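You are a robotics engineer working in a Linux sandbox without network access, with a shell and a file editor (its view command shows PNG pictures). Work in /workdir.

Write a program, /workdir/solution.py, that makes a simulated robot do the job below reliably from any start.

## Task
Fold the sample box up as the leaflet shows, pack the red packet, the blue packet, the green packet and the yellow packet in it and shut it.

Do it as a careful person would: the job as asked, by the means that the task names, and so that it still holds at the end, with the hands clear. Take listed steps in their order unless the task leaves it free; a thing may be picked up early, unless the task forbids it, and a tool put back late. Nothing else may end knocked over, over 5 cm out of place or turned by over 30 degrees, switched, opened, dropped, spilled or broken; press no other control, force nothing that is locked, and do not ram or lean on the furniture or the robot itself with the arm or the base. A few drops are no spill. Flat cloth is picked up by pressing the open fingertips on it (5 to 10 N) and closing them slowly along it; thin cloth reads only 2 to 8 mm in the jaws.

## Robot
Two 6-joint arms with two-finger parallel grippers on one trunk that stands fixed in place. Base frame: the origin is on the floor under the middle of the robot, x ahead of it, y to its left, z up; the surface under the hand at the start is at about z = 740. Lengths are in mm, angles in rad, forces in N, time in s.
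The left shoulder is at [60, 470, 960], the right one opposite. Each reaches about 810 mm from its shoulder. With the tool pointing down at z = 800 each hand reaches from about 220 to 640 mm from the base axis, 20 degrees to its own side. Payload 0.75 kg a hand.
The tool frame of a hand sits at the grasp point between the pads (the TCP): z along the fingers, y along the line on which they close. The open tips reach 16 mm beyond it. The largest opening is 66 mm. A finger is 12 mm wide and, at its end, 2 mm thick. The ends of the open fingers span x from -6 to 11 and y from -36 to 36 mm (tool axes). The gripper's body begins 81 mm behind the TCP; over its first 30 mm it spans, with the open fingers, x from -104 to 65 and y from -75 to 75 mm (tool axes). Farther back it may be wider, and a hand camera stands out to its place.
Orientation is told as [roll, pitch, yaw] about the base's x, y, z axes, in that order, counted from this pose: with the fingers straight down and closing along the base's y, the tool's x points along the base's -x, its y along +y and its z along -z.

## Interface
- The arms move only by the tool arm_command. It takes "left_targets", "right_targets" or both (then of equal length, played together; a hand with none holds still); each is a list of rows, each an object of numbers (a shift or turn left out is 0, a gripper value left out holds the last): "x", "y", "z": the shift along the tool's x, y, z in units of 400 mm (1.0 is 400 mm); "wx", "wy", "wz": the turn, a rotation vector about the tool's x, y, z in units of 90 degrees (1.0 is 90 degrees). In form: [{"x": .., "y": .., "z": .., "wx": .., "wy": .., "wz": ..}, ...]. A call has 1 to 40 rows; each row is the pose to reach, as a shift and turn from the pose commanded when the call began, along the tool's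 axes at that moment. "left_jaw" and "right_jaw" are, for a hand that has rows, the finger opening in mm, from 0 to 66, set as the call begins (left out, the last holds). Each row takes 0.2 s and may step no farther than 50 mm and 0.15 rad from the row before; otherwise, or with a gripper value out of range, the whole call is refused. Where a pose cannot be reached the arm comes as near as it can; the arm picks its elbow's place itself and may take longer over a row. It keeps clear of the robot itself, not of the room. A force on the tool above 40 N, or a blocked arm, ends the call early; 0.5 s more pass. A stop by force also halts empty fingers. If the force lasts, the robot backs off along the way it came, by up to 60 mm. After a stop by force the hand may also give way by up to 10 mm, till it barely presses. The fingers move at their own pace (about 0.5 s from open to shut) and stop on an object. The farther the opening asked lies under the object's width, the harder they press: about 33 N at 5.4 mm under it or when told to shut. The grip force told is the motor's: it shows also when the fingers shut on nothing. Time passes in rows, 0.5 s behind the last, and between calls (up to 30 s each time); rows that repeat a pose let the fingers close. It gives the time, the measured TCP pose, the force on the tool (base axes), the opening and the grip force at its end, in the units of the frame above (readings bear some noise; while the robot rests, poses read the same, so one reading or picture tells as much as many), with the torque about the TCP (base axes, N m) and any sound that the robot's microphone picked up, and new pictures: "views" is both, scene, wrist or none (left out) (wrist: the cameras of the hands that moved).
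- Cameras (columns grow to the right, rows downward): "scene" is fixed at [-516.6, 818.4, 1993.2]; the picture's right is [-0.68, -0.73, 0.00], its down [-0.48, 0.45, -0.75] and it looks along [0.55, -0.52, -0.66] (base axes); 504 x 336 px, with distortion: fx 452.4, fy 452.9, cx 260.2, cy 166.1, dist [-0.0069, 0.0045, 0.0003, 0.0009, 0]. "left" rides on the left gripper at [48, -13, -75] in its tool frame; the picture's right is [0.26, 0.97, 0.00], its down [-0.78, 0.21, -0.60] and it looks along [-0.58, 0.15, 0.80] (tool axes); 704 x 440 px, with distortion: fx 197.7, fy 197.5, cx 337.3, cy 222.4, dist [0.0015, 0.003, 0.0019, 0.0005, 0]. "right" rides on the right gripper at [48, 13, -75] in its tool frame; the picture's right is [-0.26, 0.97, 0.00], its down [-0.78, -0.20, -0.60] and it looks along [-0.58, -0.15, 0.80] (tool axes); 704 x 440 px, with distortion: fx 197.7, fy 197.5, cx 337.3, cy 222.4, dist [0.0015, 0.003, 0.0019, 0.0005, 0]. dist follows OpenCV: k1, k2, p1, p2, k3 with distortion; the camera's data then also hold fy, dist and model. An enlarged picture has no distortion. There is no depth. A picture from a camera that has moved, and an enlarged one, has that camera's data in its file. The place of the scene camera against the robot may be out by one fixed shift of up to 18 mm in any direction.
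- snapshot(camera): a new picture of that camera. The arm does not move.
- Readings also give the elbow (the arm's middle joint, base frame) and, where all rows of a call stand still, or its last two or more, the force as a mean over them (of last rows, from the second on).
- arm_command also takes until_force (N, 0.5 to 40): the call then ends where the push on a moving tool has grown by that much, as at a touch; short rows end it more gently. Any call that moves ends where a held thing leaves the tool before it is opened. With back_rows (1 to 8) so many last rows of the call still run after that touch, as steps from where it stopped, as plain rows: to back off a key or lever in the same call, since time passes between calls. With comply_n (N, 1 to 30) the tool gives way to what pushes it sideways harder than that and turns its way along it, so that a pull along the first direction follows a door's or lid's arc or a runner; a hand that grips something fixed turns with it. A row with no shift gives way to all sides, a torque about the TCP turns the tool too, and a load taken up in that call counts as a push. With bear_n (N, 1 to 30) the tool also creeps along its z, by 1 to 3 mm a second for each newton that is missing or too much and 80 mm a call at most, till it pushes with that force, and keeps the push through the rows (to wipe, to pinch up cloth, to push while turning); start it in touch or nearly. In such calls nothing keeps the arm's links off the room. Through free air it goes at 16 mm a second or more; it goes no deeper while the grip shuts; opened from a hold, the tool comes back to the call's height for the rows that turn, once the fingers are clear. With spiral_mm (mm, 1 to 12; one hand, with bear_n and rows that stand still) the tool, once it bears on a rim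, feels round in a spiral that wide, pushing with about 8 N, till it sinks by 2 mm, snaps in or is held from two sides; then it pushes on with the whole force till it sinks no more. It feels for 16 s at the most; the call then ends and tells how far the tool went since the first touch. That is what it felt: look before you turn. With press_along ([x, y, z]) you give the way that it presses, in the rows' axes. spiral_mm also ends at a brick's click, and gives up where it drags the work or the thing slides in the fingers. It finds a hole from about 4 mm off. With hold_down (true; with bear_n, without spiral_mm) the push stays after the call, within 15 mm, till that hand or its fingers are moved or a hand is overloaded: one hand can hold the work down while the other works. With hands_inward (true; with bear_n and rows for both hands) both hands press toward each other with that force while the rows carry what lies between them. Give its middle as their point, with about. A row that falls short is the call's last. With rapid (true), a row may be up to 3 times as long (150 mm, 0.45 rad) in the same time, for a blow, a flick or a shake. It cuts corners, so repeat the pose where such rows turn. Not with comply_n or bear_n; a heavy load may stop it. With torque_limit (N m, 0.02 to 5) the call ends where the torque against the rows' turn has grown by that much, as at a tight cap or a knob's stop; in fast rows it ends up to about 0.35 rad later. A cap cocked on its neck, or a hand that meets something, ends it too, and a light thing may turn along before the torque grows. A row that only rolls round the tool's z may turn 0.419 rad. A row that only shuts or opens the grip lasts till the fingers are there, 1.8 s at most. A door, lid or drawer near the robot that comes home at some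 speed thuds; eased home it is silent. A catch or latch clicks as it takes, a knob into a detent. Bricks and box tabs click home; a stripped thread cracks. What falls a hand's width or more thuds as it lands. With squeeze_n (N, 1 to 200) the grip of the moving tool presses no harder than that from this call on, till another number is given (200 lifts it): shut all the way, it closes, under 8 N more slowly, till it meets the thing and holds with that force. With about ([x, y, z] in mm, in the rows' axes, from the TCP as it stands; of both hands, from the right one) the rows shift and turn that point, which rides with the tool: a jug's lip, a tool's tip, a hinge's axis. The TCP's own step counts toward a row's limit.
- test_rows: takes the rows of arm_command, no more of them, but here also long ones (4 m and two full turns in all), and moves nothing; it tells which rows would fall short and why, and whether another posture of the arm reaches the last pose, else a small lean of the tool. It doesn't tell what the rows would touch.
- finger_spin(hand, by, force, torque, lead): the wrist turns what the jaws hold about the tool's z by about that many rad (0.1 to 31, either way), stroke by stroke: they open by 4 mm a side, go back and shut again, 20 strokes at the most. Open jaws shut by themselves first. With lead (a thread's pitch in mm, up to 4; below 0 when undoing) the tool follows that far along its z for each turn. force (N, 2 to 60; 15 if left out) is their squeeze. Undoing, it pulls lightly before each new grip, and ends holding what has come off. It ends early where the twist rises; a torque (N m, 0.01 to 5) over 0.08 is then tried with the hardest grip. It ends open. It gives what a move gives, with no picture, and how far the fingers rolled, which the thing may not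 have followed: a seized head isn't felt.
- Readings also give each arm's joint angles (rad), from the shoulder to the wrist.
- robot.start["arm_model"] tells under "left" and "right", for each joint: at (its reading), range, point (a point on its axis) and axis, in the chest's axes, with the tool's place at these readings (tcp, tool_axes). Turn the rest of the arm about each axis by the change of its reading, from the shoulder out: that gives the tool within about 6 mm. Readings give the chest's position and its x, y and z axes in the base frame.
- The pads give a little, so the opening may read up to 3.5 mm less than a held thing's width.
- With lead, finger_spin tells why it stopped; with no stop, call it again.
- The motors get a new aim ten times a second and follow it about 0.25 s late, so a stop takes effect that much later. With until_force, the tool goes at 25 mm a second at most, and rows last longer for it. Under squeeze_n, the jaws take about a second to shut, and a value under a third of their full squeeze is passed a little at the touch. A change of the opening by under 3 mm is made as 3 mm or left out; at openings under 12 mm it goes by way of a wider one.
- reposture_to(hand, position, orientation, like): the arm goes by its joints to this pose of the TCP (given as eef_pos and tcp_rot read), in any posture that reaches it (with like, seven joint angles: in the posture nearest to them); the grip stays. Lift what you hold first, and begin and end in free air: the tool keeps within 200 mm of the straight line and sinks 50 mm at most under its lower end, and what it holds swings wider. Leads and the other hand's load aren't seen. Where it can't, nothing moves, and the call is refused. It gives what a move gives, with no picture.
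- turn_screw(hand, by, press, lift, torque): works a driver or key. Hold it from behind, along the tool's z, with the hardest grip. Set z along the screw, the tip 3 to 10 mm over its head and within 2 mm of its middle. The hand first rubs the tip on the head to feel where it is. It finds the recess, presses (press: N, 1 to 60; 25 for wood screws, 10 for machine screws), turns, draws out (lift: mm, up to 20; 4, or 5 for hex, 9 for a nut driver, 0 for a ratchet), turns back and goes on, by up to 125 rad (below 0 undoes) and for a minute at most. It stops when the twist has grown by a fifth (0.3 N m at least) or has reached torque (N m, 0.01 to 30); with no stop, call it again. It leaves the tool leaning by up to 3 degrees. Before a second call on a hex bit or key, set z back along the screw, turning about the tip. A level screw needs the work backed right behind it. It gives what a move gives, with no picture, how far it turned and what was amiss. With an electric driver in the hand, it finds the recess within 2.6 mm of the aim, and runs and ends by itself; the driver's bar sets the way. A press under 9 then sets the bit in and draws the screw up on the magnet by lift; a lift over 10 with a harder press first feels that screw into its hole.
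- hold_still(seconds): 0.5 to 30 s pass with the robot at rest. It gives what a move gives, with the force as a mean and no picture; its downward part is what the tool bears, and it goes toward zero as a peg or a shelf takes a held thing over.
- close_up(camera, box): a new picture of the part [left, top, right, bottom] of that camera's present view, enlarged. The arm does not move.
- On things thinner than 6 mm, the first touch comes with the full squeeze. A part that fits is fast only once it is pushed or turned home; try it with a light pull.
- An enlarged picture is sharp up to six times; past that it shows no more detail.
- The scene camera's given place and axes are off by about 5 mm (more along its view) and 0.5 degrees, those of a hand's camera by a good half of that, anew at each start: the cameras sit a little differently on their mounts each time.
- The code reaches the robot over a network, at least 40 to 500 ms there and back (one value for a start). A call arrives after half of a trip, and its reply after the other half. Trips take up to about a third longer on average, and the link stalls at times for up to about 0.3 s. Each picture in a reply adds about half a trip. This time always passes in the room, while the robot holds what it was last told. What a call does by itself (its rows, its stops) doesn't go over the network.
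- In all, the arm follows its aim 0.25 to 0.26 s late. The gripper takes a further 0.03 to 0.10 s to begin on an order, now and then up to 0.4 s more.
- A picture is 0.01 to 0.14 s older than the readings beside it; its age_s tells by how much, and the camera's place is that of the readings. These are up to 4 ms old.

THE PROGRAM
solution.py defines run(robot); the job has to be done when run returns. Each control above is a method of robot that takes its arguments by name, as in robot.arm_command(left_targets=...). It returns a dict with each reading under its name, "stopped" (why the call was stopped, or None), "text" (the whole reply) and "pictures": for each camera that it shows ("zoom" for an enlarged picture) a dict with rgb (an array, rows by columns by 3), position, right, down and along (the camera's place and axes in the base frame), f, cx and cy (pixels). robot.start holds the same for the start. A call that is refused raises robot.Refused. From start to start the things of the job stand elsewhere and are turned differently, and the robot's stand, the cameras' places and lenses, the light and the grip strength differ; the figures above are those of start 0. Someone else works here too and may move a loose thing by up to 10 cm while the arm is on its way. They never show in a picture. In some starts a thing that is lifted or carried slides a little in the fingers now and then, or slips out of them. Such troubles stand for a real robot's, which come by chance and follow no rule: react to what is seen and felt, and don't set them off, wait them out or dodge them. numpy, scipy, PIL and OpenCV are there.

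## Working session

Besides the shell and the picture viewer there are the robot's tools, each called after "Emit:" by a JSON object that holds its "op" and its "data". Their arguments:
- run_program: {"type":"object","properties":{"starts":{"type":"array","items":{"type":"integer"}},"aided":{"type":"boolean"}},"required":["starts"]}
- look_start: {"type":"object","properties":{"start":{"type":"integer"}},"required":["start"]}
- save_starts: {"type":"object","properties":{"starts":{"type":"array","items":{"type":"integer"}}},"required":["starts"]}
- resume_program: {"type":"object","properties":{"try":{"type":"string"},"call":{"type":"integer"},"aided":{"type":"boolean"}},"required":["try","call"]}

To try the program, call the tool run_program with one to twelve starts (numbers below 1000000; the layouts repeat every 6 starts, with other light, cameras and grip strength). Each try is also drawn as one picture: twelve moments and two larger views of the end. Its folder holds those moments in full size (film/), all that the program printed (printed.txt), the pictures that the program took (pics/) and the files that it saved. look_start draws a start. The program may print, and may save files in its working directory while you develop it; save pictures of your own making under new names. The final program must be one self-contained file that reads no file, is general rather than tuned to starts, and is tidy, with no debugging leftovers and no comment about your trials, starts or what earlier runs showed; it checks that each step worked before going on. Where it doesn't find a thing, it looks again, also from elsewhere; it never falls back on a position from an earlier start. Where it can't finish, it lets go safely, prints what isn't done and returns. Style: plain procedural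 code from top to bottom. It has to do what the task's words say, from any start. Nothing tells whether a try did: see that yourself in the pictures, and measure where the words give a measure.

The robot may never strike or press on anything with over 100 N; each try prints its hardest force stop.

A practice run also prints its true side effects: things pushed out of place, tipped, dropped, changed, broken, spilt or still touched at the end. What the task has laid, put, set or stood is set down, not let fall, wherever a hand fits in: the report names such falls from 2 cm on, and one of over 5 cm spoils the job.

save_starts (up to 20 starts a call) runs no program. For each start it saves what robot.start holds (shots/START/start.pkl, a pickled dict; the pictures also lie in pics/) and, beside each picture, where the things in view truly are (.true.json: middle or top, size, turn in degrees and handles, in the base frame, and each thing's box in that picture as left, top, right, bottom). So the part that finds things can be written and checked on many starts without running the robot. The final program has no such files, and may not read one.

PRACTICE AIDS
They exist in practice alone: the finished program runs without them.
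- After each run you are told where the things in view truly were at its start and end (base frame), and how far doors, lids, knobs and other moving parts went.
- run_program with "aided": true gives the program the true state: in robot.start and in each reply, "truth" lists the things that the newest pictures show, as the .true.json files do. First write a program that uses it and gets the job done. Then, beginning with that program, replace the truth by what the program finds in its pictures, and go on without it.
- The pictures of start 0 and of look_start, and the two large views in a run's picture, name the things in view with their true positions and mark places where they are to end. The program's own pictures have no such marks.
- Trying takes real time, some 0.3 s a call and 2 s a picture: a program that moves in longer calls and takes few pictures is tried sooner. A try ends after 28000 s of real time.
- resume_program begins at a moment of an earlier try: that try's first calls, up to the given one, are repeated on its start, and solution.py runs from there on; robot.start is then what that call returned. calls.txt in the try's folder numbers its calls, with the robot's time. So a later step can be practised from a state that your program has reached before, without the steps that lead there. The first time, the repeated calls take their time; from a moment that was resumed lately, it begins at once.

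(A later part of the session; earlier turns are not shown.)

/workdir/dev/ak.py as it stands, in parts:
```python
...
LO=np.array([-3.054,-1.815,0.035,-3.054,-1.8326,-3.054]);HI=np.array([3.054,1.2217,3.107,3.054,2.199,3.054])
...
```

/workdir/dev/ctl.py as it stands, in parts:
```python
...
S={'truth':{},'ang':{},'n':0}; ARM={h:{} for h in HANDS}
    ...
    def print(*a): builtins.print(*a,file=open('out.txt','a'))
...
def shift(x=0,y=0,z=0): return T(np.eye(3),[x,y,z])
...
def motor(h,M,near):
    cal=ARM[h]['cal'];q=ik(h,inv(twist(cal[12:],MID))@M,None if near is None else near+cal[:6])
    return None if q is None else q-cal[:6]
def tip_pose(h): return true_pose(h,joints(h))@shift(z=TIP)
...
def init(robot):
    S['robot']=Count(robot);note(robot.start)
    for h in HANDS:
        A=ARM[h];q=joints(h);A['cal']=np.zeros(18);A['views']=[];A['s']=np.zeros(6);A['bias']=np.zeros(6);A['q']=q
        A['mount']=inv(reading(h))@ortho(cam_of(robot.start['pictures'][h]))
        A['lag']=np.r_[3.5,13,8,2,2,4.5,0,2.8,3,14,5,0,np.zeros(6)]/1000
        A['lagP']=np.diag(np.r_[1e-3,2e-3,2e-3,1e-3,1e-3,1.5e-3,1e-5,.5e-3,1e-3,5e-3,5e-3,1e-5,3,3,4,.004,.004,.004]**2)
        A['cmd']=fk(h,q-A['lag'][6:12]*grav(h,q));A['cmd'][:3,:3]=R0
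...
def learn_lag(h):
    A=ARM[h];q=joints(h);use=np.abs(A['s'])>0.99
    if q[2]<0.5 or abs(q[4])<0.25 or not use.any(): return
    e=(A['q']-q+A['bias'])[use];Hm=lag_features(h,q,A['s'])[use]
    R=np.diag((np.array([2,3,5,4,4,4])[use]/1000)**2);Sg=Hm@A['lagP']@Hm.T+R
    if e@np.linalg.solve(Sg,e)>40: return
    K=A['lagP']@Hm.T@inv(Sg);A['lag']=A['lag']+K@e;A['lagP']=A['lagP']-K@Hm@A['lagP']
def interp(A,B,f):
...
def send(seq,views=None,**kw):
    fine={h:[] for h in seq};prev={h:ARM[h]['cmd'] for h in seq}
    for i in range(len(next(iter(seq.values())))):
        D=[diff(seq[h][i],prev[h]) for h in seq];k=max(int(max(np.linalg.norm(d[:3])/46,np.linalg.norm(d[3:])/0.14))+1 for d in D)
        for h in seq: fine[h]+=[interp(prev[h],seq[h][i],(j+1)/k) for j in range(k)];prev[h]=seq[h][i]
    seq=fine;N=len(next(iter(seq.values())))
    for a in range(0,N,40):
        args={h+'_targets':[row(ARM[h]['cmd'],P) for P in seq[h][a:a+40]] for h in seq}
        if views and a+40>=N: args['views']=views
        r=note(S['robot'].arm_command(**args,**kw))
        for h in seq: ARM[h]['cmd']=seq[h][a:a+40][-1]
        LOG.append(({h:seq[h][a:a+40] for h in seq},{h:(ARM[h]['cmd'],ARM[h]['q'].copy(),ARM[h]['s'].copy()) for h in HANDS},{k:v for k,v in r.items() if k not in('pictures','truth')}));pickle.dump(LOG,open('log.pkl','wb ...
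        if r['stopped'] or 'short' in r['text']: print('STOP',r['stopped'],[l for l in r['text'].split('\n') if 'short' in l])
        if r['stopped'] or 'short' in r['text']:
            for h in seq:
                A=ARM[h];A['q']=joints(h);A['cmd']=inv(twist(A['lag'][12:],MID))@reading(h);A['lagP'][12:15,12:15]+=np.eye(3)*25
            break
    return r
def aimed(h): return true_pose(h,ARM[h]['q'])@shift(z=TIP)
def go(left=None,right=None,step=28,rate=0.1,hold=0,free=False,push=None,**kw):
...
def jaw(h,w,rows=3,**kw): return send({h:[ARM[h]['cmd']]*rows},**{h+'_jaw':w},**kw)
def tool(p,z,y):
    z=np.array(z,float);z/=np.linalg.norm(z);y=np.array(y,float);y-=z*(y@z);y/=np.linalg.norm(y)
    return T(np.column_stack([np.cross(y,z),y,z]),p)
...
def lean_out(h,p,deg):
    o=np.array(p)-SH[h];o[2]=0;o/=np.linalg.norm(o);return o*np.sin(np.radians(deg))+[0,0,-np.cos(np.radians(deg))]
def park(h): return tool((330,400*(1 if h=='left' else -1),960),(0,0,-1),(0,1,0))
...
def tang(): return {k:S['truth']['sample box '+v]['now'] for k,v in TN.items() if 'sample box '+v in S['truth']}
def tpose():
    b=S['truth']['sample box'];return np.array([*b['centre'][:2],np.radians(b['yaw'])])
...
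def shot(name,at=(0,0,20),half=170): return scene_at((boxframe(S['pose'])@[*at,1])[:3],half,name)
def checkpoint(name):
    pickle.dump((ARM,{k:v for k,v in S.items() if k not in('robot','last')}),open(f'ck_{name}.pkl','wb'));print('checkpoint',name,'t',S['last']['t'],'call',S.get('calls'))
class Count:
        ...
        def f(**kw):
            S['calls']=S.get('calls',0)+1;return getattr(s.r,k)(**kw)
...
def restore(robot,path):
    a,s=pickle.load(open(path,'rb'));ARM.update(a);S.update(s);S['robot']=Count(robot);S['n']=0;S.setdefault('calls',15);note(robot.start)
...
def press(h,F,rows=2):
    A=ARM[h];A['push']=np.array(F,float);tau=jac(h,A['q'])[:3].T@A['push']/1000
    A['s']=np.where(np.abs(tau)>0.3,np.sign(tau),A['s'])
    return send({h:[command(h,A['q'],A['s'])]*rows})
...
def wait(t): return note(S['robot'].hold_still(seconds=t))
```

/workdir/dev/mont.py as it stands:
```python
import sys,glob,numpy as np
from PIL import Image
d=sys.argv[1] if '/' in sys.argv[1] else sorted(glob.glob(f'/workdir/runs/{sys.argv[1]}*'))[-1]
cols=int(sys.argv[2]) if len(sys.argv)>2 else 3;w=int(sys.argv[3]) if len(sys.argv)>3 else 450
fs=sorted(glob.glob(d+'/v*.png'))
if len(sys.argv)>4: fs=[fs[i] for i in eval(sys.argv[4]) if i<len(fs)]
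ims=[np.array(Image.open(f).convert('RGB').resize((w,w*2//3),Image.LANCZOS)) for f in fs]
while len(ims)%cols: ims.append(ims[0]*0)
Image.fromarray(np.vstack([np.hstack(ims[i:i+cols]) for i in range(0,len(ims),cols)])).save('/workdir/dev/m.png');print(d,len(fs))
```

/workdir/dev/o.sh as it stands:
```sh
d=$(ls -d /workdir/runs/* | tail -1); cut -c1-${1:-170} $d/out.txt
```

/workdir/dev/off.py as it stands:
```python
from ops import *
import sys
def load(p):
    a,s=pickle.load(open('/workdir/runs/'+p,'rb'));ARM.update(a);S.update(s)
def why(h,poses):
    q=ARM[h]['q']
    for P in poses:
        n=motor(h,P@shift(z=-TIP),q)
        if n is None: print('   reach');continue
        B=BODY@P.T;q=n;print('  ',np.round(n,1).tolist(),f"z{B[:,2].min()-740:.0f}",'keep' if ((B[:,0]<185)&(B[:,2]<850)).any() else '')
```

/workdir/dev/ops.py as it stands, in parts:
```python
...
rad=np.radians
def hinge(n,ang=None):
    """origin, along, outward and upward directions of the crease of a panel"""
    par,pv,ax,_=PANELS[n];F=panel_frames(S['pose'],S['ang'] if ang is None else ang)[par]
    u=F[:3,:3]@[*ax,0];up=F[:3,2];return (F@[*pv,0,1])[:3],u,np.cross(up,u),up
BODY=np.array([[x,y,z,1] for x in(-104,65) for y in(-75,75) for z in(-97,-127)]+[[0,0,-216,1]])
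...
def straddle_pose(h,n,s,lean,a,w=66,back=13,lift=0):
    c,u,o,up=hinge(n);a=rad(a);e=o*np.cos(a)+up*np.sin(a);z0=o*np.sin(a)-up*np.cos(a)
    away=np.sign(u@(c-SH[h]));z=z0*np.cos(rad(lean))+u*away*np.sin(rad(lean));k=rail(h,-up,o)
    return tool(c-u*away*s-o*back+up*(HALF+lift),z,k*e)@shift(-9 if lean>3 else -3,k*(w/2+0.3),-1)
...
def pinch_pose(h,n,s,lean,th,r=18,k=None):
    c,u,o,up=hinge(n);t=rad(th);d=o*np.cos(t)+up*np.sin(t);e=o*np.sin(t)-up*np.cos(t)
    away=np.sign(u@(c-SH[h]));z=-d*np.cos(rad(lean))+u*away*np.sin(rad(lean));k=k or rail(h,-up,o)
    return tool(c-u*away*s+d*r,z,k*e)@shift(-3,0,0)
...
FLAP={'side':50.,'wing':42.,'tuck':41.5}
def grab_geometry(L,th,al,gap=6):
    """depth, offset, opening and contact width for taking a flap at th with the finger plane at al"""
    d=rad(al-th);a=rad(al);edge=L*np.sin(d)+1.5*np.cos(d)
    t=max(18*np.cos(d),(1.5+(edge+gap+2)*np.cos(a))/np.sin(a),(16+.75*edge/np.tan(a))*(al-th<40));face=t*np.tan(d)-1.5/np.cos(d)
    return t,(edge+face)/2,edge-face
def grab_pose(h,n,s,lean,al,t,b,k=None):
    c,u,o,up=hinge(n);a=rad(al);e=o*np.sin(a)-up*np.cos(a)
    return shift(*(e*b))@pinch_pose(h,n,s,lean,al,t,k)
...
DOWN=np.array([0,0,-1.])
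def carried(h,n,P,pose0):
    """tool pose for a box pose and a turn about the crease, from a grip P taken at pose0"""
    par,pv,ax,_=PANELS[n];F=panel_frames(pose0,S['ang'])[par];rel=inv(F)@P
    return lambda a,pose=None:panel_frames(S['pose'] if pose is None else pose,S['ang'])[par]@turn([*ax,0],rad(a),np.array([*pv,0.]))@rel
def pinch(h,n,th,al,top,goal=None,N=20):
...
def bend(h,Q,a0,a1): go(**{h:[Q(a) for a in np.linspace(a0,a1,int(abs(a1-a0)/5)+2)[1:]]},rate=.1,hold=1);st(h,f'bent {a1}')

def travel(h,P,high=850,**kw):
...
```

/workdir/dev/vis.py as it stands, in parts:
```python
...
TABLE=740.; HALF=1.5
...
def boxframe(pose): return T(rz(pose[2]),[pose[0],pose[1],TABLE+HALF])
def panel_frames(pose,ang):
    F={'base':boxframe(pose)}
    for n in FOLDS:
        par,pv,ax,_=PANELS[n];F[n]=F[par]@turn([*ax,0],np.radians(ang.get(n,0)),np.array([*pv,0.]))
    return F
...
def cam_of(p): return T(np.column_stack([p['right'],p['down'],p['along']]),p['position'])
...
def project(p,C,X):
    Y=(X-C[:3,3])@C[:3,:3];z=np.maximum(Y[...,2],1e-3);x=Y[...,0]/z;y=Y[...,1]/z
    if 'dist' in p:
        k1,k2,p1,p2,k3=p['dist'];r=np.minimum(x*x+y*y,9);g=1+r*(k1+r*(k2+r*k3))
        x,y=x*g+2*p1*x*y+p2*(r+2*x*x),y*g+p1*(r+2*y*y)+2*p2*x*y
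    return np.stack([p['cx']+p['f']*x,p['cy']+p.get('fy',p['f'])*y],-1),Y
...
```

```bash
sh /workdir/dev/o.sh
```

```text
best (np.float64(1.3673100465571644), (30, 0))
squeeze side-=82 fear-=-1 bear-=-1 box 418,109,0 l: e -0,-1,-1 F 7,-4,14 w62/4 t209
1 side+=4 box 418,109,0 l: e 1,-1,-1 F 10,-6,14 w62/4 t211
4 side+=8 box 417,109,1 l: e 0,-0,-1 F 9,-4,14 w62/7 t212
top side+=8 box 417,110,1 l: e -6,-0,-7 F 3,-4,10 w42/0 t215
released  box 414,110,1 l: e 1,-2,2 F 2,-3,-4 w66/0 t220
best (np.float64(1.0339351847795666), (30, 0))
squeeze  box 415,109,1 l: e 0,0,-1 F -3,1,13 w61/3 t234
1 side+=12 box 415,109,1 l: e -0,1,-1 F 10,-5,12 w61/5 t235
4 side+=16 box 414,109,1 l: e -0,1,-1 F 10,-6,12 w60/9 t237
top side+=49 box 406,110,1 l: e 0,2,-5 F 4,-2,10 w46/8 t239
held  box 406,110,1 l: e -0,2,-4 F 5,-2,11 w46/8 t245
STOP stopped in row 4 (left hand): the held thing left the tool; the commanded pose is now the measured one []
released side+=25 box 404,111,1 l: e 3,-4,13 F -2,0,-3 w66/0 t250
checkpoint far1 t 249.7 call 99
grab 11.892113681349942 26.959846482442174 27.547096182122406
best (100000000.0, None)
```

```bash
cd /workdir/dev; cat > top.py <<'E'
from ctl import *
import json
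ims=[]
for k in range(6):
    xs=np.arange(100,900,2.);ys=np.arange(750,-600,-2.);Y,X=np.meshgrid(ys,xs[::-1]);acc=[]
    for j in (k,k+6):
        st=pickle.load(open(f'../shots/{j}/start.pkl','rb'));p=st['pictures']['scene']
        u,_=project(p,cam_of(p),np.dstack([X,Y,X*0+740]));im=cv2.remap(p['rgb'],u[...,0].astype('f4'),u[...,1].astype('f4'),cv2.INTER_LINEAR)
        acc.append(im)
    teal=[((a[...,1].astype(int)-a[...,0])>10).sum() for a in acc];im=acc[int(np.argmax(teal))].copy()
    im=np.clip(im*1.3,0,255).astype('u1')
    for x in range(200,900,100): cv2.line(im,(0,(898-x)//2),(675,(898-x)//2),(255,255,0),1);cv2.putText(im,str(x),(0,(898-x)//2),0,.45,(255,255,255))
    for y in range(-400,700,200): cv2.line(im,((750-y)//2,0),((750-y)//2,400),(255,255,0),1);cv2.putText(im,str(y),((750-y)//2,12),0,.45,(255,255,255))
    ims.append(im)
Image.fromarray(np.vstack([np.hstack(ims[i:i+2]) for i in(0,2,4)])).save('m.png')
E
python3 top.py
```

```text
(no output)
```

View /workdir/dev/m.png

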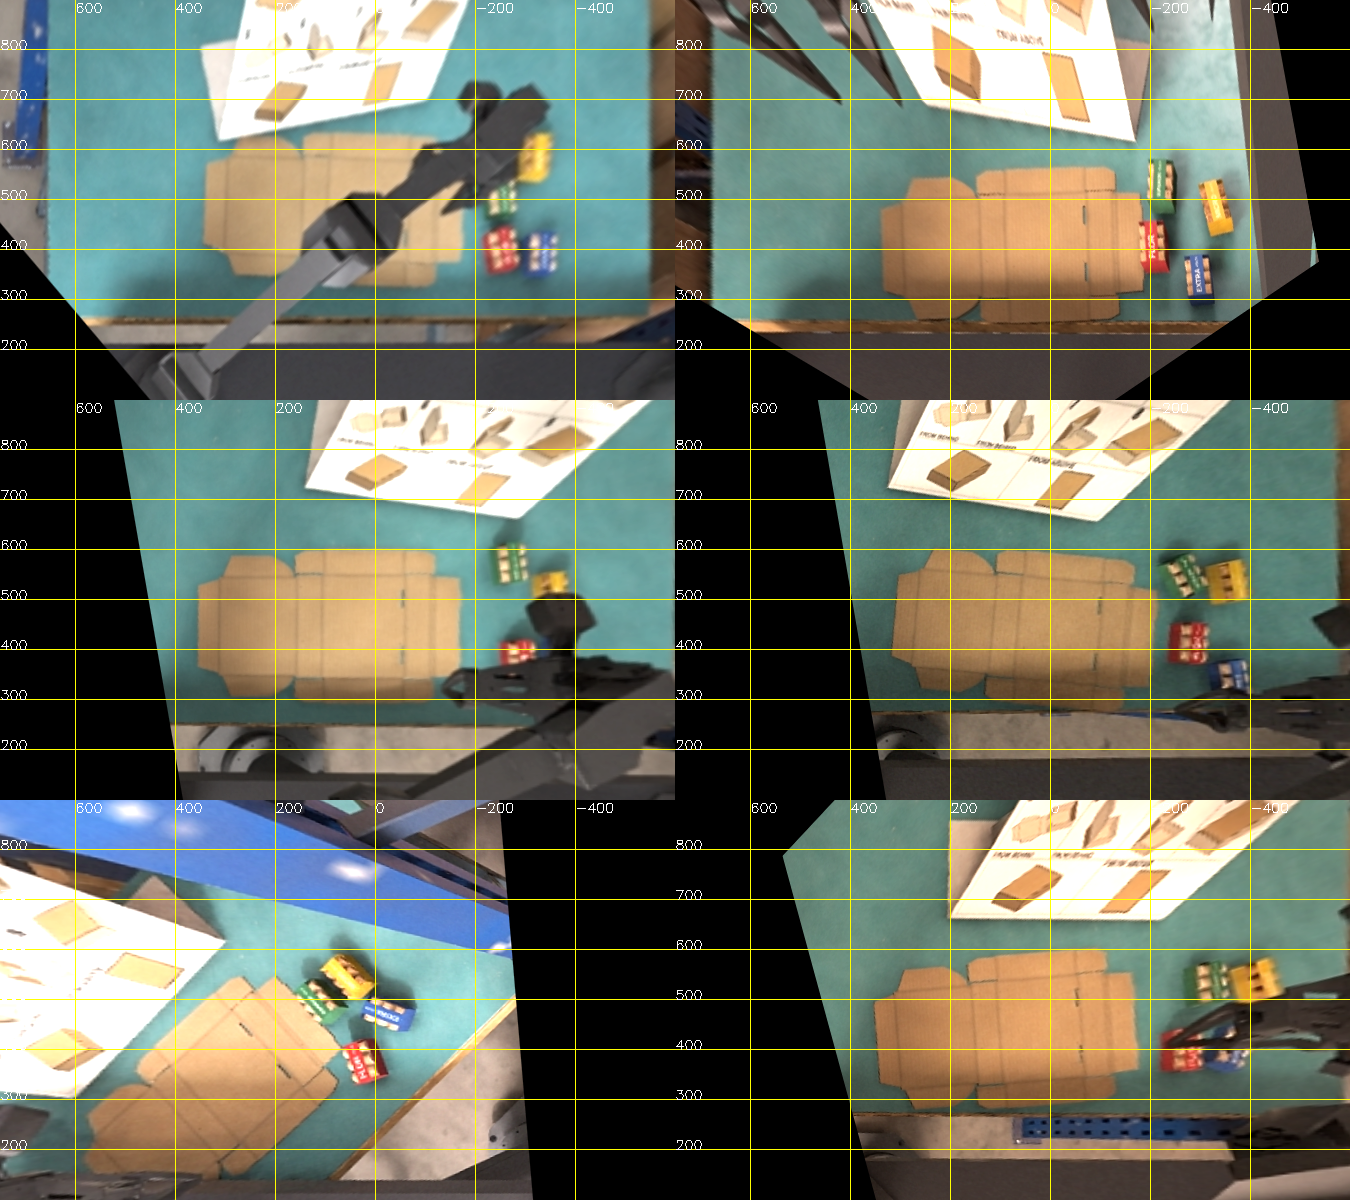

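```bash
cd /workdir/dev
cat > p2.py <<'E'
from off import *
import ops
load('029_start2/ck_near.pkl')
for h in HANDS: ARM[h]['cal'][:]=0
def ok(h,P):
    n=ik(h,P@shift(z=-TIP))
    if n is None: return False
    B=BODY@P.T
    return n[2]>0.72 and n[4]>0.33 and abs(n[3])<2.2 and np.minimum(n-LO,HI-n).min()>.1 and B[:,2].min()>748 and not((B[:,0]<180)&(B[:,2]<850)).any()
def run(h,f,a0):
    a=a0
    while a<=140 and ok(h,f(a)): a+=5
    return a-5
def stage(n):
    sd=any(all(ok(h,straddle_pose(h,n,s,0,a)) for a in(0,20,30,42)) for h in HANDS for s in(-60,-30,0,30,60))
    g=p=0
    for h in HANDS:
      for s in(-55,0,55):
        for l in(0,10,20):
            t,b,w=grab_geometry(50,24,74);g=max(g,run(h,lambda a:grab_pose(h,n,s,l,a,t,b),74)-74+24)
            if ok(h,pinch_pose(h,n,s,l,77,60)@shift(y=0)): p=max(p,run(h,lambda a:pinch_pose(h,n,s,l,a,22),75))
    return f"{'S' if sd else '-'}{g:3.0f}{p:4.0f}"
for yaw in(0,15,30):
    print('yaw',yaw)
    for y in(60,120,180):
        o=[]
        for x in(380,400,420,440):
            S['pose']=np.array([x,y,rad(yaw)]);o.append(stage('side-')+' '+stage('side+'))
        print(y,' | '.join(o))
E
time python3 p2.py
```

```text
yaw 0
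60 S 19  70 S 19 140 | S 19 140 S 19 110 | S 89 140 - 19   0 | S 89 135 - 19   0
120 S 19  70 S 64 140 | S 19 140 S 59 115 | S 89 140 S 19 110 | S 89 140 S 19   0
180 S 19  70 S 89 140 | S 19 140 S 89 140 | S 89 140 S 59 140 | S 89 140 S 19 110
yaw 15
60 S 19 120 S 89 140 | S 69 140 S 89 140 | S 89 140 S 59 140 | S 89 140 S 64 110
120 S 69 135 S 89 140 | S 64 140 S 89 140 | S 89 140 S 89 140 | S 89 140 S 89 140
180 S 54 140 S 89 140 | S 49 140 S 89 140 | S 89 140 S 89 140 | S 89 140 S 89 140
yaw 30
60 S 69 140 S 89 140 | S 89 140 S 89 140 | S 89 140 S 89 140 | S 89 140 S 89 140
120 S 64 140 S 89 140 | S 89 140 S 89 140 | S 89 140 S 89 140 | S 89 140 S 89 140
180 S 49 140 S 89 140 | S 89 140 S 89 140 | S 89 140 S 89 140 | S 89 140 S 89 140
real	0m4.917s
user	0m5.007s
sys	0m0.047s
```

```bash
cd /workdir
python3 - <<'E'
s=open('dev/ctl.py').read()
s=s.replace("A['lagP'][12:15,12:15]+=np.eye(3)*25","A['lagP'][12:15,12:15]+=np.eye(3)*25;A['push']=np.zeros(3)")
open('dev/ctl.py','w').write(s)
E
cat >> dev/ops.py <<'E'
def strain(h,P):
    n=motor(h,P@shift(z=-TIP),None)
    if n is None: return np.inf
    B=BODY@P.T;m=np.minimum(n-LO,HI-n).min()
    if n[2]<0.55 or n[4]<0.22 or abs(n[3])>2.4 or m<0.06 or B[:,2].min()<TABLE+8 or((B[:,0]<178)&(B[:,2]<850)).any(): return np.inf
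    return max(0,1.0-n[2])*3+max(0,0.5-n[4])*5+max(0,0.2-m)*5+max(0,abs(n[3])-1.5)+max(0,200-B[B[:,2]<870,0].min(initial=999))/30
def fold_step(n,th,want,hold,goal=None,hands=HANDS):
    L=FLAP[n[:4]];here=S['pose'];goal=here if goal is None else goal;top=(np.inf,)
    for h,s,lean,d in itertools.product(hands,(-55,-25,25,55),(0,10,20),(0,10,20,27,34,44,48,52)):
        al=th+d
        if al<55: continue
        t,b,w=grab_geometry(L,th,al);flat=d<40;G=grab_pose(h,n,s,lean,al,t,b)
        c=max(strain(h,G),strain(h,shift(z=20)@grab_pose(h,n,s,lean,al,t+45,b)))
        if c==np.inf: continue
        Q=carried(h,n,pinch_pose(h,n,s,lean,al,22) if flat else G,here);a=start=al if flat else th
        while a<want:
            k=strain(h,Q(min(a+6,want)-start,goal))
            if k==np.inf: break
            a=min(a+6,want);c=max(c,k)
        c+=(want-a)/8+lean/40+d/30
        if c<top[0]: top=(c,h,s,lean,al,a)
    c,h,s,lean,al,end=top;print('fold',n,f'{th:.0f}',np.round(top[2:]),h,round(c,1));flat=al-th<40
    t,b,w=grab_geometry(L,th,al);w=abs(w);Q=lambda dt=0,db=0:grab_pose(h,n,s,lean,al,t+dt,b+db);c,u,o,up=hinge(n)
    if flat:
        travel(h,shift(z=20)@Q(45),**{h+'_jaw':min(66,w+28)});go(**{h:Q(38)},step=15,free=True);go(**{h:Q()},step=8)
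    else:
        travel(h,shift(z=20)@Q(45,6),**{h+'_jaw':min(66,w+30)});go(**{h:Q(25,7)},step=15,free=True)
        go(**{h:Q(3,6)},step=8);jaw(h,w+14,rows=1);go(**{h:Q()},step=5)
    st(h,' around');jaw(h,0 if flat else max(0,w-12),rows=1,squeeze_n=20 if flat else 12);st(h,' grip')
    P=aimed(h);start=th
    if flat:
        P=tip_pose(h);e=P[:3,1]*np.sign(P[:3,1]@o);S['pose']=here=here+[*(o[:2]*(e@(P[:3,3]-c))/(e@o)),0];start=al
    Q=carried(h,n,P,here);a=start
    if goal is not here and flat and np.abs(goal-here).max()>0.1:
        a=np.clip(90,start,end);bend(h,lambda x:Q(x-start),start,a)
        k=int(max(np.linalg.norm((goal-here)[:2])/12,abs(goal-here)[2]/.04))+1
        go(**{h:[Q(a-start,here+(goal-here)*(i+1)/k) for i in range(k)]});S['pose']=goal;st(h,' dragged')
    R=lambda x:Q(x-start)
    go(**{h:[R(x) for x in np.linspace(a,end,int(abs(end-a)/5)+2)[1:]]},push={h:2*DOWN});wait(hold);st(h,' held')
    back=max(end*0.62+2,start if not flat else 60);back=next(x for x in np.arange(back,end+5,3) if strain(h,R(x))<np.inf);bend(h,R,end,back)
    jaw(h,min(66,S['last'][h+'_width']+26),rows=1)
    go(**{h:shift(z=10)@R(back)@shift(z=-45)},push={h:0*DOWN},step=12);st(h,' away');S['pose']=tpose()
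E
cat > solution.py <<'E'
import sys; sys.path.insert(0,'/workdir/dev')
from ops import *
def run(robot):
    restore(robot,'/workdir/runs/034_start2/ck_far1.pkl')
    fold_step('side-',81,137,30,np.array([415,120,rad(22)]),['left'])
    n='side+'
    fold_step(n,tang()[n],90,8,hands=['left']);checkpoint('far2')
    for a,t in((120,10),(120,20),(120,30),(135,10),(135,20)):
        fold_step(n,tang()[n],a,t,hands=['left'])
        if tang()[n]>88: break
    wait(30);st('left','30s');shot('up',(0,0,20),200);checkpoint('far')
E
```

```text
(no output)
```

Emit:
{"op": "resume_program", "data": {"try": "runs/034_start2", "call": 99, "aided": true}}

```text
start 2: the program ran to its end; ended at 560 s after 79 calls; force stops 0; side effects: none; picture: runs/035_start2/film.png
truly, at the start (base frame, mm): sample box middle [459.0, 32.0, 741.0], turned 0.0 degrees; red packet middle [394.0, -263.0, 753.0], turned 4.0 degrees; sample box inside top [459.0, 34.0, 743.0], turned 0.0 degrees; blue packet middle [415.0, -341.0, 753.0], turned -5.0 degrees; green packet middle [582.0, -241.0, 753.0], turned 7.0 degrees; yellow packet middle [524.0, -324.0, 753.0], turned 4.0 degrees; sample box left side middle [333.0, 32.0, 741.0], turned to 0.0 degrees (shut 90.0, open 0.0); sample box left front ear middle [333.0, -76.0, 741.0], turned to -0.0 degrees (shut 90.0, open 0.0); sample box left back ear middle [333.0, 138.0, 741.0], turned to 0.0 degrees (shut 90.0, open 0.0); sample box front wall middle [460.0, -75.0, 741.0], turned to -0.0 degrees (shut 90.0, open 0.0); sample box wall top middle [460.0, -103.0, 741.0], turned to -0.0 degrees (shut 90.0, open 0.0); sample box back wall middle [459.0, 139.0, 741.0], turned to -0.0 degrees (shut 90.0, open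 0.0); sample box inner wall middle [460.0, -131.0, 741.0], turned to -0.0 degrees (shut 90.0, open 0.0); sample box right side middle [586.0, 32.0, 741.0], turned to 0.0 degrees (shut 90.0, open 0.0); sample box left lid wing middle [343.0, 243.0, 741.0], turned to 0.0 degrees (shut 90.0, open 0.0); sample box right front ear middle [586.0, -75.0, 741.0], turned to -0.0 degrees (shut 90.0, open 0.0)
truly, at the end (base frame, mm): sample box middle [399.0, 103.0, 742.0], turned 21.0 degrees; red packet middle [394.0, -263.0, 753.0], turned 4.0 degrees; blue packet middle [415.0, -341.0, 753.0], turned -5.0 degrees; green packet middle [582.0, -241.0, 753.0], turned 7.0 degrees; yellow packet middle [524.0, -324.0, 753.0], turned 4.0 degrees; sample box right back ear middle [477.0, 246.0, 752.0], turned to 0.3 degrees (shut 90.0, open 0.0); sample box right side middle [515.0, 147.0, 752.0], turned to 24.6 degrees (shut 90.0, open 0.0); sample box back wall middle [361.0, 203.0, 742.0], turned to -0.0 degrees (shut 90.0, open 0.0); sample box right lid wing middle [432.0, 342.0, 742.0], turned to 1.2 degrees (shut 90.0, open 0.0); sample box right front ear middle [553.0, 47.0, 752.0], turned to -0.0 degrees (shut 90.0, open 0.0); sample box lid middle [324.0, 297.0, 741.0], turned to 0.0 degrees (shut 90.0, open 0.0); sample box front wall middle [437.0, 3.0, 742.0], turned to -0.0 degrees (shut 90.0, open 0.0); sample box left back ear middle [262.0, 164.0, 766.0], turned to -1.3 degrees (shut 90.0, open 0.0); sample box left side middle [300.0, 65.0, 766.0], turned to 81.2 degrees (shut 90.0, open 0.0); sample box wall top middle [447.0, -23.0, 742.0], turned to 0.0 degrees (shut 90.0, open 0.0); sample box inner wall middle [457.0, -49.0, 742.0], turned to 0.1 degrees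 (shut 90.0, open 0.0)
truly, parts that move: sample box left side turns from 90 (shut) to 0 (open) degrees: 0 at the start, 0 to 131.9 on the way, 81.2 at the end; sample box left front ear turns from 90 (shut) to 0 (open) degrees: -0 at the start, -1.1 to -0 on the way, -1 at the end; sample box left back ear turns from 90 (shut) to 0 (open) degrees: 0 at the start, -1.7 to 0 on the way, -1.3 at the end; sample box front wall turns from 90 (shut) to 0 (open) degrees: -0 at the start, -0 to 0.1 on the way, -0 at the end; sample box wall top turns from 90 (shut) to 0 (open) degrees: -0 at the start, -0 to 0.1 on the way, 0 at the end; sample box back wall turns from 90 (shut) to 0 (open) degrees: -0 at the start, -0.1 to 1.4 on the way, -0 at the end; sample box inner wall turns from 90 (shut) to 0 (open) degrees: -0 at the start, -0 to 0.1 on the way, 0.1 at the end; sample box right side turns from 90 (shut) to 0 (open) degrees: 0 at the start, 0 to 49.1 on the way, 24.6 at the end
```

```bash
sh /workdir/dev/o.sh | grep -v -e bent -e around
```

```text
fold side- 81 [ 25   0  81 137] left 0.0
 grip side-=80 box 414,112,1 l: e 8,-6,7 F -2,3,3 w2/24 t258
 dragged  box 426,111,21 z749 tilt3 l: e 10,-8,11 F -2,4,1 w2/24 t262
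 held side-=132 box 427,111,22 z747 tilt3 l: e 11,-8,10 F -2,0,2 w2/24 t295
 away side-=82 back=-0 box 423,112,22 l: e 10,-7,12 F 0,1,-3 w28/0 t302
fold side+ 25 [55. 10. 73. 90.] left 2.0
 grip  box 416,110,22 l: e 8,-8,14 F 4,-1,-2 w11/0 t314
 held  box 415,109,21 l: e 5,-6,8 F 0,1,2 w11/0 t326
 away  box 415,109,21 l: e 6,-7,12 F 5,-3,-1 w37/0 t332
checkpoint far2 t 331.6 call 121
fold side+ 25 [ 55.  20.  59. 120.] left 3.0
 grip  box 414,108,21 l: e 8,-8,14 F 8,-3,-2 w0/19 t340
 dragged  box 414,108,21 l: e 8,-7,13 F 6,-2,-3 w0/19 t344
 held  box 414,108,21 l: e 5,-7,6 F -0,-0,0 w0/19 t357
 away  box 414,108,21 l: e 6,-8,14 F 1,-0,-3 w26/0 t363
fold side+ 25 [ 55.  20.  59. 120.] left 3.0
 grip  box 413,108,21 l: e 8,-9,14 F 5,-1,-3 w0/18 t371
 dragged  box 413,108,21 l: e 7,-8,14 F 6,-2,-2 w0/19 t374
 held  box 413,108,21 l: e 4,-5,6 F -0,1,1 w0/19 t397
 away  box 413,108,21 l: e 7,-8,12 F -0,0,-3 w26/0 t403
fold side+ 25 [ 55.  20.  59. 120.] left 3.0
 grip  box 409,107,21 l: e 7,-8,13 F 4,-1,-2 w1/0 t411
 dragged  box 409,107,21 l: e 7,-8,12 F 5,-2,-2 w1/0 t415
 held  box 409,107,21 l: e 3,-7,5 F -0,0,1 w1/0 t448
 away  box 409,107,21 l: e 6,-6,11 F 1,1,-3 w27/0 t454
fold side+ 25 [ 55.  20.  59. 135.] left 3.0
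 grip side+=24 box 405,105,21 l: e 7,-9,13 F 0,1,-1 w0/0 t463
 dragged  box 405,105,21 l: e 8,-8,15 F 5,-2,-3 w0/0 t466
 held  box 405,105,21 l: e 5,-8,6 F 0,-1,1 w0/0 t480
 away  box 405,105,21 l: e 5,-9,12 F 5,-3,-3 w26/0 t486
fold side+ 24 [ 55.  20.  58. 135.] left 3.0
 grip  box 399,103,21 l: e 7,-8,11 F 8,-2,-3 w0/0 t495
 dragged  box 399,103,21 l: e 7,-8,12 F 6,-3,-2 w0/0 t499
 held  box 399,103,21 l: e 4,-7,6 F -0,1,1 w0/0 t522
 away  box 399,103,21 l: e 6,-8,12 F 5,-3,-2 w26/0 t528
30s  box 399,103,21 l: e 6,-5,14 F 1,-1,0 w26/0 t559
checkpoint far t 559.2 call 178
```

```bash
cd /workdir; python3 - <<'E'
s=open('dev/ctl.py').read()
s=s.replace("    if e@np.linalg.solve(Sg,e)>40: return\n","    if e@np.linalg.solve(Sg,e)>25: A['lagP'][12:,12:]+=np.diag([15,15,15,.02,.02,.02])**2;Sg=Hm@A['lagP']@Hm.T+R\n")
s=s.replace("A['lagP'][12:15,12:15]+=np.eye(3)*25","A['lagP'][12:,12:]+=np.diag([15,15,15,.02,.02,.02])**2")
open('dev/ctl.py','w').write(s)
s=open('dev/ops.py').read()
s=s.replace("def strain(h,P):","def strain(h,P,w=66):").replace("    B=BODY@P.T;m=np.minimum(n-LO,HI-n).min()\n    if n[2]<0.55","    B=(BODY*[1,(52+w*.35)/75,1,1])@P.T;m=np.minimum(n-LO,HI-n).min()\n    if n[2]<0.55")
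s=s.replace("k=strain(h,Q(min(a+6,want)-start,goal))","k=strain(h,Q(min(a+6,want)-start,goal),3 if flat else w)")
s=s.replace("if al<55: continue","if al<55 or(d<40 and th<36): continue")
open('dev/ops.py','w').write(s)
E
cat > solution.py <<'E'
import sys; sys.path.insert(0,'/workdir/dev')
from ops import *
def run(robot):
    restore(robot,'/workdir/runs/034_start2/ck_far1.pkl');ARM['left']['push']=np.zeros(3)
    fold_step('side-',81,148,8,np.array([415,120,rad(22)]),['left'])
    n='side+'
    fold_step(n,tang()[n],90,4,hands=['left']);checkpoint('far2')
    for a,t in((148,3),(148,10)):
        fold_step(n,tang()[n],a,t,hands=['left'])
        if tang()[n]>88: break
    shot('up',(0,0,20),200);checkpoint('far')
E
```

```text
(no output)
```

Emit:
{"op": "resume_program", "data": {"try": "runs/034_start2", "call": 99, "aided": true}}

```text
start 2: the program ran to its end; ended at 359 s after 45 calls; force stops 0; side effects: none; picture: runs/036_start2/film.png
truly, at the start (base frame, mm): sample box middle [459.0, 32.0, 741.0], turned 0.0 degrees; red packet middle [394.0, -263.0, 753.0], turned 4.0 degrees; sample box inside top [459.0, 34.0, 743.0], turned 0.0 degrees; blue packet middle [415.0, -341.0, 753.0], turned -5.0 degrees; green packet middle [582.0, -241.0, 753.0], turned 7.0 degrees; yellow packet middle [524.0, -324.0, 753.0], turned 4.0 degrees; sample box left side middle [333.0, 32.0, 741.0], turned to 0.0 degrees (shut 90.0, open 0.0); sample box left front ear middle [333.0, -76.0, 741.0], turned to -0.0 degrees (shut 90.0, open 0.0); sample box left back ear middle [333.0, 138.0, 741.0], turned to 0.0 degrees (shut 90.0, open 0.0); sample box front wall middle [460.0, -75.0, 741.0], turned to -0.0 degrees (shut 90.0, open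 0.0); sample box wall top middle [460.0, -103.0, 741.0], turned to -0.0 degrees (shut 90.0, open 0.0); sample box back wall middle [459.0, 139.0, 741.0], turned to -0.0 degrees (shut 90.0, open 0.0); sample box inner wall middle [460.0, -131.0, 741.0], turned to -0.0 degrees (shut 90.0, open 0.0); sample box right side middle [586.0, 32.0, 741.0], turned to 0.0 degrees (shut 90.0, open 0.0); sample box left lid wing middle [343.0, 243.0, 741.0], turned to 0.0 degrees (shut 90.0, open 0.0); sample box right front ear middle [586.0, -75.0, 741.0], turned to -0.0 degrees (shut 90.0, open 0.0)
truly, at the end (base frame, mm): sample box middle [421.0, 123.0, 742.0], turned 18.0 degrees; red packet middle [394.0, -263.0, 753.0], turned 4.0 degrees; blue packet middle [415.0, -341.0, 753.0], turned -5.0 degrees; green packet middle [582.0, -241.0, 753.0], turned 7.0 degrees; yellow packet middle [524.0, -324.0, 753.0], turned 4.0 degrees; sample box right side middle [521.0, 156.0, 766.0], turned to 82.1 degrees (shut 90.0, open 0.0); sample box right back ear middle [488.0, 257.0, 766.0], turned to -1.1 degrees (shut 90.0, open 0.0); sample box back wall middle [387.0, 224.0, 742.0], turned to -0.0 degrees (shut 90.0, open 0.0); sample box right front ear middle [555.0, 54.0, 766.0], turned to -1.0 degrees (shut 90.0, open 0.0); sample box right lid wing middle [465.0, 360.0, 742.0], turned to 1.1 degrees (shut 90.0, open 0.0); sample box lid middle [355.0, 320.0, 741.0], turned to 0.0 degrees (shut 90.0, open 0.0); sample box front wall middle [455.0, 21.0, 742.0], turned to 0.4 degrees (shut 90.0, open 0.0); sample box left side middle [322.0, 90.0, 766.0], turned to 82.6 degrees (shut 90.0, open 0.0); sample box left back ear middle [287.0, 190.0, 766.0], turned to -1.3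 degrees (shut 90.0, open 0.0); sample box wall top middle [464.0, -5.0, 742.0], turned to 0.0 degrees (shut 90.0, open 0.0); sample box inner wall middle [472.0, -32.0, 742.0], turned to 0.0 degrees (shut 90.0, open 0.0)
truly, parts that move: sample box left side turns from 90 (shut) to 0 (open) degrees: 0 at the start, 0 to 139.7 on the way, 82.6 at the end; sample box left front ear turns from 90 (shut) to 0 (open) degrees: -0 at the start, -7.5 to -0 on the way, -1.1 at the end; sample box left back ear turns from 90 (shut) to 0 (open) degrees: 0 at the start, -7.7 to 0 on the way, -1.3 at the end; sample box front wall turns from 90 (shut) to 0 (open) degrees: -0 at the start, -0 to 0.4 on the way, 0.4 at the end; sample box wall top turns from 90 (shut) to 0 (open) degrees: -0 at the start, -0 to -0 on the way, 0 at the end; sample box back wall turns from 90 (shut) to 0 (open) degrees: -0 at the start, -0.1 to 1 on the way, -0 at the end; sample box inner wall turns from 90 (shut) to 0 (open) degrees: -0 at the start, -0 to -0 on the way, 0 at the end; sample box right side turns from 90 (shut) to 0 (open) degrees: 0 at the start, 0 to 138.7 on the way, 82.1 at the end
```

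```bash
sh /workdir/dev/o.sh | grep -v -e bent
```

```text
fold side- 81 [ 55   0  81 148] left 0.0
 around  box 404,111,1 l: e 5,-3,5 F -3,3,2 w30/0 t257
 grip side-=80 box 411,110,1 l: e 6,-4,5 F -1,1,2 w2/24 t258
 dragged  box 424,111,21 z748 tilt2 l: e 9,-6,9 F -1,3,1 w2/24 t262
 held side-=140 fear-=-8 bear-=-8 box 426,111,22 z746 tilt2 l: e 9,-9,9 F -4,1,3 w2/24 t274
 away side-=83 back=0 box 421,114,22 l: e 8,-7,11 F 1,-1,-2 w28/0 t281
fold side+ 25 [55. 10. 73. 90.] left 1.9
 around wing+=1 box 421,114,22 l: e 0,-2,-2 F 8,-3,-3 w37/0 t290
 grip side+=34 box 421,114,21 l: e -1,-4,5 F 2,0,3 w17/11 t292
 held side+=106 box 427,117,21 l: e -2,-5,-0 F -1,-0,7 w13/8 t300
STOP stopped in row 4 (left hand): the held thing left the tool; the commanded pose is now the measured one []
 away side+=62 box 421,120,20 l: e 2,-3,12 F -0,-1,-3 w37/0 t305
checkpoint far2 t 304.8 call 121
fold side+ 62 [ 55.   0.  82. 148.] left 0.7
 around  box 421,120,20 l: e 0,2,1 F 2,-0,1 w42/0 t311
 grip side+=78 box 425,121,19 l: e -4,-2,1 F -4,1,10 w2/24 t313
 dragged  box 423,121,19 l: e 3,2,1 F 8,-3,-2 w2/24 t315
 held side+=139 fear+=-8 bear+=-8 box 425,117,20 z745 tilt2 l: e 5,-2,8 F -3,4,22 w3/24 t322
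 away side+=80 box 422,121,19 l: e 3,1,2 F -1,-1,-3 w28/0 t329
fold side+ 80 [ 55.   0.  80. 148.] left 0.0
 around  box 422,121,19 l: e 1,1,2 F 1,-1,2 w31/0 t334
 grip  box 422,121,19 l: e 0,1,0 F -1,2,4 w2/24 t336
 dragged  box 422,122,19 l: e 0,2,1 F 7,-3,-3 w2/24 t338
 held side+=139 fear+=-9 bear+=-9 box 424,119,19 z745 tilt2 l: e 4,-2,10 F -1,5,21 w3/24 t352
 away side+=82 box 421,123,18 l: e 3,1,2 F 0,1,-2 w28/0 t359
checkpoint far t 358.9 call 144
```

```bash
cd /workdir
cat >> dev/ops.py <<'E'
FINGER=np.array([[x,y*(2+.36*d),-d,1] for d in(0,5,10,15,20,25,30,40) for x in(-2.5-.2*d,9+.1*d) for y in(-1,1)])
def stance(h,p,lean):
    return tool(p,lean_out(h,p,lean),np.cross([0,0,1],lean_out(h,p,90)))
def at(x,y,z): return (boxframe(S['pose'])@[x,y,z,1])[:3]
def hold(h,x,y,least=15,F=18,w=50):
    p=at(x,y,HALF);lean=min(range(least,50,5),key=lambda l:strain(h,stance(h,p,l))+l/30);P=stance(h,p,lean)@shift(-9);print('hold',lean,strain(h,P))
    travel(h,shift(z=25)@P,**{h+'_jaw':w});go(**{h:shift(z=6)@P},step=10,free=True);go(**{h:P},step=3);press(h,F*DOWN);st(h,' hold')
def let_go(h):
    go(**{h:aimed(h)},push={h:0*DOWN});go(**{h:shift(z=80)@aimed(h)},free=True)
def ear_path(h,n,lean,angles,r=40,z=28):
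    sx=1 if n[-1]=='+' else -1;sy=-1 if n[0]=='f' else 1;out=[];push=[];R=stance(h,at(sx*80,sy*90,0),lean)[:3,:3]
    for a in angles:
        F=panel_frames(S['pose'],dict(S['ang'],**{n:a}))[n];m=F[:3,2];p=(F@[sx*(101.5+z),sy*(78.5+r),-HALF,1])[:3]
        pts=FINGER[:,:3]@R.T-R[:,0]*3.3;pts=pts[pts[:,2]<50-z];out.append(T(R,p-m*(pts@m).max()-R[:,0]*3.3));push.append(m*1.5)
    return out,push
def ear(h,n,top=132,hold=3):
    a0=S['ang'].get(n,0);A=[a0-16,a0,*np.arange(a0+10,top,10),top]
    lean=min(range(0,50,5),key=lambda l:max(strain(h,P,0) for P in ear_path(h,n,l,A[::3]+[top])[0])+l/30)
    P,F=ear_path(h,n,lean,A);print('ear',n,lean,max(strain(h,p,0) for p in P))
    travel(h,shift(z=45)@P[0],**{h+'_jaw':0});go(**{h:P[0]},step=12,free=True);st(h,' at')
    go(**{h:P[1:]},push={h:F[1:]},step=8);st(h,' pushed');wait(hold);st(h,' held')
    P,F=ear_path(h,n,lean,np.arange(top-15,55,-15));go(**{h:P},push={h:0*DOWN});go(**{h:shift(z=45)@P[-1]},free=True);st(h,' away')
E
cat > solution.py <<'E'
import sys; sys.path.insert(0,'/workdir/dev')
from ops import *
def run(robot):
    restore(robot,'/workdir/runs/036_start2/ck_far.pkl');S['ang']=tang()
    hold('left',0,10,20)
    for n in('fear-','fear+'): ear('right',n);S['ang']=tang();S['pose']=tpose()
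    shot('front ears',(0,0,20),200)
    let_go('left');go(right=shift(z=40)@aimed('right'));travel('left',shift(z=120)@stance('left',at(0,200,0),0));checkpoint('fears')
    hold('right',0,-10,20)
    for n in('bear-','bear+'): ear('left',n);S['ang']=tang();S['pose']=tpose()
    let_go('right');travel('right',park('right'));travel('left',park('left'))
    shot('ears',(0,0,20),200);checkpoint('ears')
E
```

```text
(no output)
```

Emit:
{"op": "resume_program", "data": {"try": "runs/036_start2", "call": 144, "aided": true}}

```text
start 2: the program crashed; ended at 387 s after 10 calls; force stops 0; side effects: sample box is still touched; picture: runs/037_start2/film.png
truly, at the start (base frame, mm): sample box middle [459.0, 32.0, 741.0], turned 0.0 degrees; red packet middle [394.0, -263.0, 753.0], turned 4.0 degrees; sample box inside top [459.0, 34.0, 743.0], turned 0.0 degrees; blue packet middle [415.0, -341.0, 753.0], turned -5.0 degrees; green packet middle [582.0, -241.0, 753.0], turned 7.0 degrees; yellow packet middle [524.0, -324.0, 753.0], turned 4.0 degrees; sample box left side middle [333.0, 32.0, 741.0], turned to 0.0 degrees (shut 90.0, open 0.0); sample box left front ear middle [333.0, -76.0, 741.0], turned to -0.0 degrees (shut 90.0, open 0.0); sample box left back ear middle [333.0, 138.0, 741.0], turned to 0.0 degrees (shut 90.0, open 0.0); sample box front wall middle [460.0, -75.0, 741.0], turned to -0.0 degrees (shut 90.0, open 0.0); sample box wall top middle [460.0, -103.0, 741.0], turned to -0.0 degrees (shut 90.0, open 0.0); sample box back wall middle [459.0, 139.0, 741.0], turned to -0.0 degrees (shut 90.0, open 0.0); sample box inner wall middle [460.0, -131.0, 741.0], turned to -0.0 degrees (shut 90.0, open 0.0); sample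 box right side middle [586.0, 32.0, 741.0], turned to 0.0 degrees (shut 90.0, open 0.0); sample box left lid wing middle [343.0, 243.0, 741.0], turned to 0.0 degrees (shut 90.0, open 0.0); sample box right front ear middle [586.0, -75.0, 741.0], turned to -0.0 degrees (shut 90.0, open 0.0)
truly, at the end (base frame, mm): sample box middle [421.0, 124.0, 741.0], turned 18.0 degrees; red packet middle [394.0, -263.0, 753.0], turned 4.0 degrees; sample box inside top [421.0, 125.0, 743.0], turned 18.0 degrees; blue packet middle [415.0, -341.0, 753.0], turned -5.0 degrees; green packet middle [582.0, -241.0, 753.0], turned 7.0 degrees; yellow packet middle [524.0, -324.0, 753.0], turned 4.0 degrees; sample box left front ear middle [376.0, 17.0, 770.0], turned to 72.2 degrees (shut 90.0, open 0.0); sample box back wall middle [388.0, 225.0, 741.0], turned to 0.0 degrees (shut 90.0, open 0.0); sample box right side middle [521.0, 157.0, 766.0], turned to 82.0 degrees (shut 90.0, open 0.0); sample box left side middle [322.0, 91.0, 767.0], turned to 83.3 degrees (shut 90.0, open 0.0); sample box front wall middle [455.0, 22.0, 742.0], turned to 0.4 degrees (shut 90.0, open 0.0); sample box wall top middle [464.0, -4.0, 742.0], turned to 0.0 degrees (shut 90.0, open 0.0); sample box inner wall middle [472.0, -31.0, 742.0], turned to 0.0 degrees (shut 90.0, open 0.0); sample box right back ear middle [488.0, 258.0, 766.0], turned to -1.1 degrees (shut 90.0, open 0.0); sample box left back ear middle [288.0, 192.0, 766.0], turned to -1.2 degrees (shut 90.0, open 0.0); sample box right front ear middle [555.0, 55.0, 766.0], turned to -1.0 degrees (shut 90.0, open 0.0)
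truly, parts that move: sample box left side turns from 90 (shut) to 0 (open) degrees: 0 at the start, 0 to 139.7 on the way, 83.3 at the end; sample box left front ear turns from 90 (shut) to 0 (open) degrees: -0 at the start, -7.5 to 126.5 on the way, 72.2 at the end; sample box left back ear turns from 90 (shut) to 0 (open) degrees: 0 at the start, -7.7 to 0 on the way, -1.2 at the end; sample box front wall turns from 90 (shut) to 0 (open) degrees: -0 at the start, -0 to 0.4 on the way, 0.4 at the end; sample box wall top turns from 90 (shut) to 0 (open) degrees: -0 at the start, -0 to -0 on the way, 0 at the end; sample box back wall turns from 90 (shut) to 0 (open) degrees: -0 at the start, -0.1 to 1 on the way, 0 at the end; sample box inner wall turns from 90 (shut) to 0 (open) degrees: -0 at the start, -0 to -0 on the way, 0 at the end; sample box right side turns from 90 (shut) to 0 (open) degrees: 0 at the start, 0 to 138.7 on the way, 82 at the end
Traceback (most recent call last):
  File "solution.py", line 6, in run
    for n in('fear-','fear+'): ear('right',n);S['ang']=tang();S['pose']=tpose()
                               ~~~^^^^^^^^^^^
  File "/workdir/dev/ops.py", line 180, in ear
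    travel(h,shift(z=45)@P[0],**{h+'_jaw':0});go(**{h:P[0]},step=12,free=True);st(h,' at')
    ~~~~~~^^^^^^^^^^^^^^^^^^^^^^^^^^^^^^^^^^^
  File "/workdir/dev/ops.py", line 117, in travel
    (a,qa),(b,qb)=reach(here),reach(P);k=int(np.abs(qb-qa).max()/0.07)+1
                                                    ~~^~~
TypeError: unsupported operand type(s) for -: 'NoneType' and 'float'
```

```bash
sh /workdir/dev/o.sh; cd /workdir; python3 dev/mont.py $(ls runs | tail -1) 2 500
```

```text
hold 20 0.41277293182715946
 hold  box 421,123,18 l: e 0,1,-0 F 3,-0,18 w50/0 t366
ear fear- 15 0.0
 at  box 421,123,18 r: e -2,1,-3 F 0,1,1 w0/4 t375
 pushed side-=92 fear-=126 box 421,123,18 r: e 5,-6,0 F -9,-21,5 w0/5 t380
 held  box 421,124,18 r: e 5,-5,0 F -7,-18,4 w0/5 t384
 away side-=83 fear-=72 box 421,124,18 r: e -0,-0,-3 F -0,-1,-3 w0/5 t387
ear fear+ 0 infTraceback (most recent call last):
  File "/workdir/dev/mont.py", line 9, in <module>
    Image.fromarray(np.vstack([np.hstack(ims[i:i+cols]) for i in range(0,len(ims),cols)])).save('/workdir/dev/m.png');print(d,len(fs))
                    ~~~~~~~~~^^^^^^^^^^^^^^^^^^^^^^^^^^^^^^^^^^^^^^^^^^^^^^^^^^^^^^^^^^^^
    return _nx.concatenate(arrs, 0, dtype=dtype, casting=casting)
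           ~~~~~~~~~~~~~~~^^^^^^^^^^^^^^^^^^^^^^^^^^^^^^^^^^^^^^^
ValueError: need at least one array to concatenate
```

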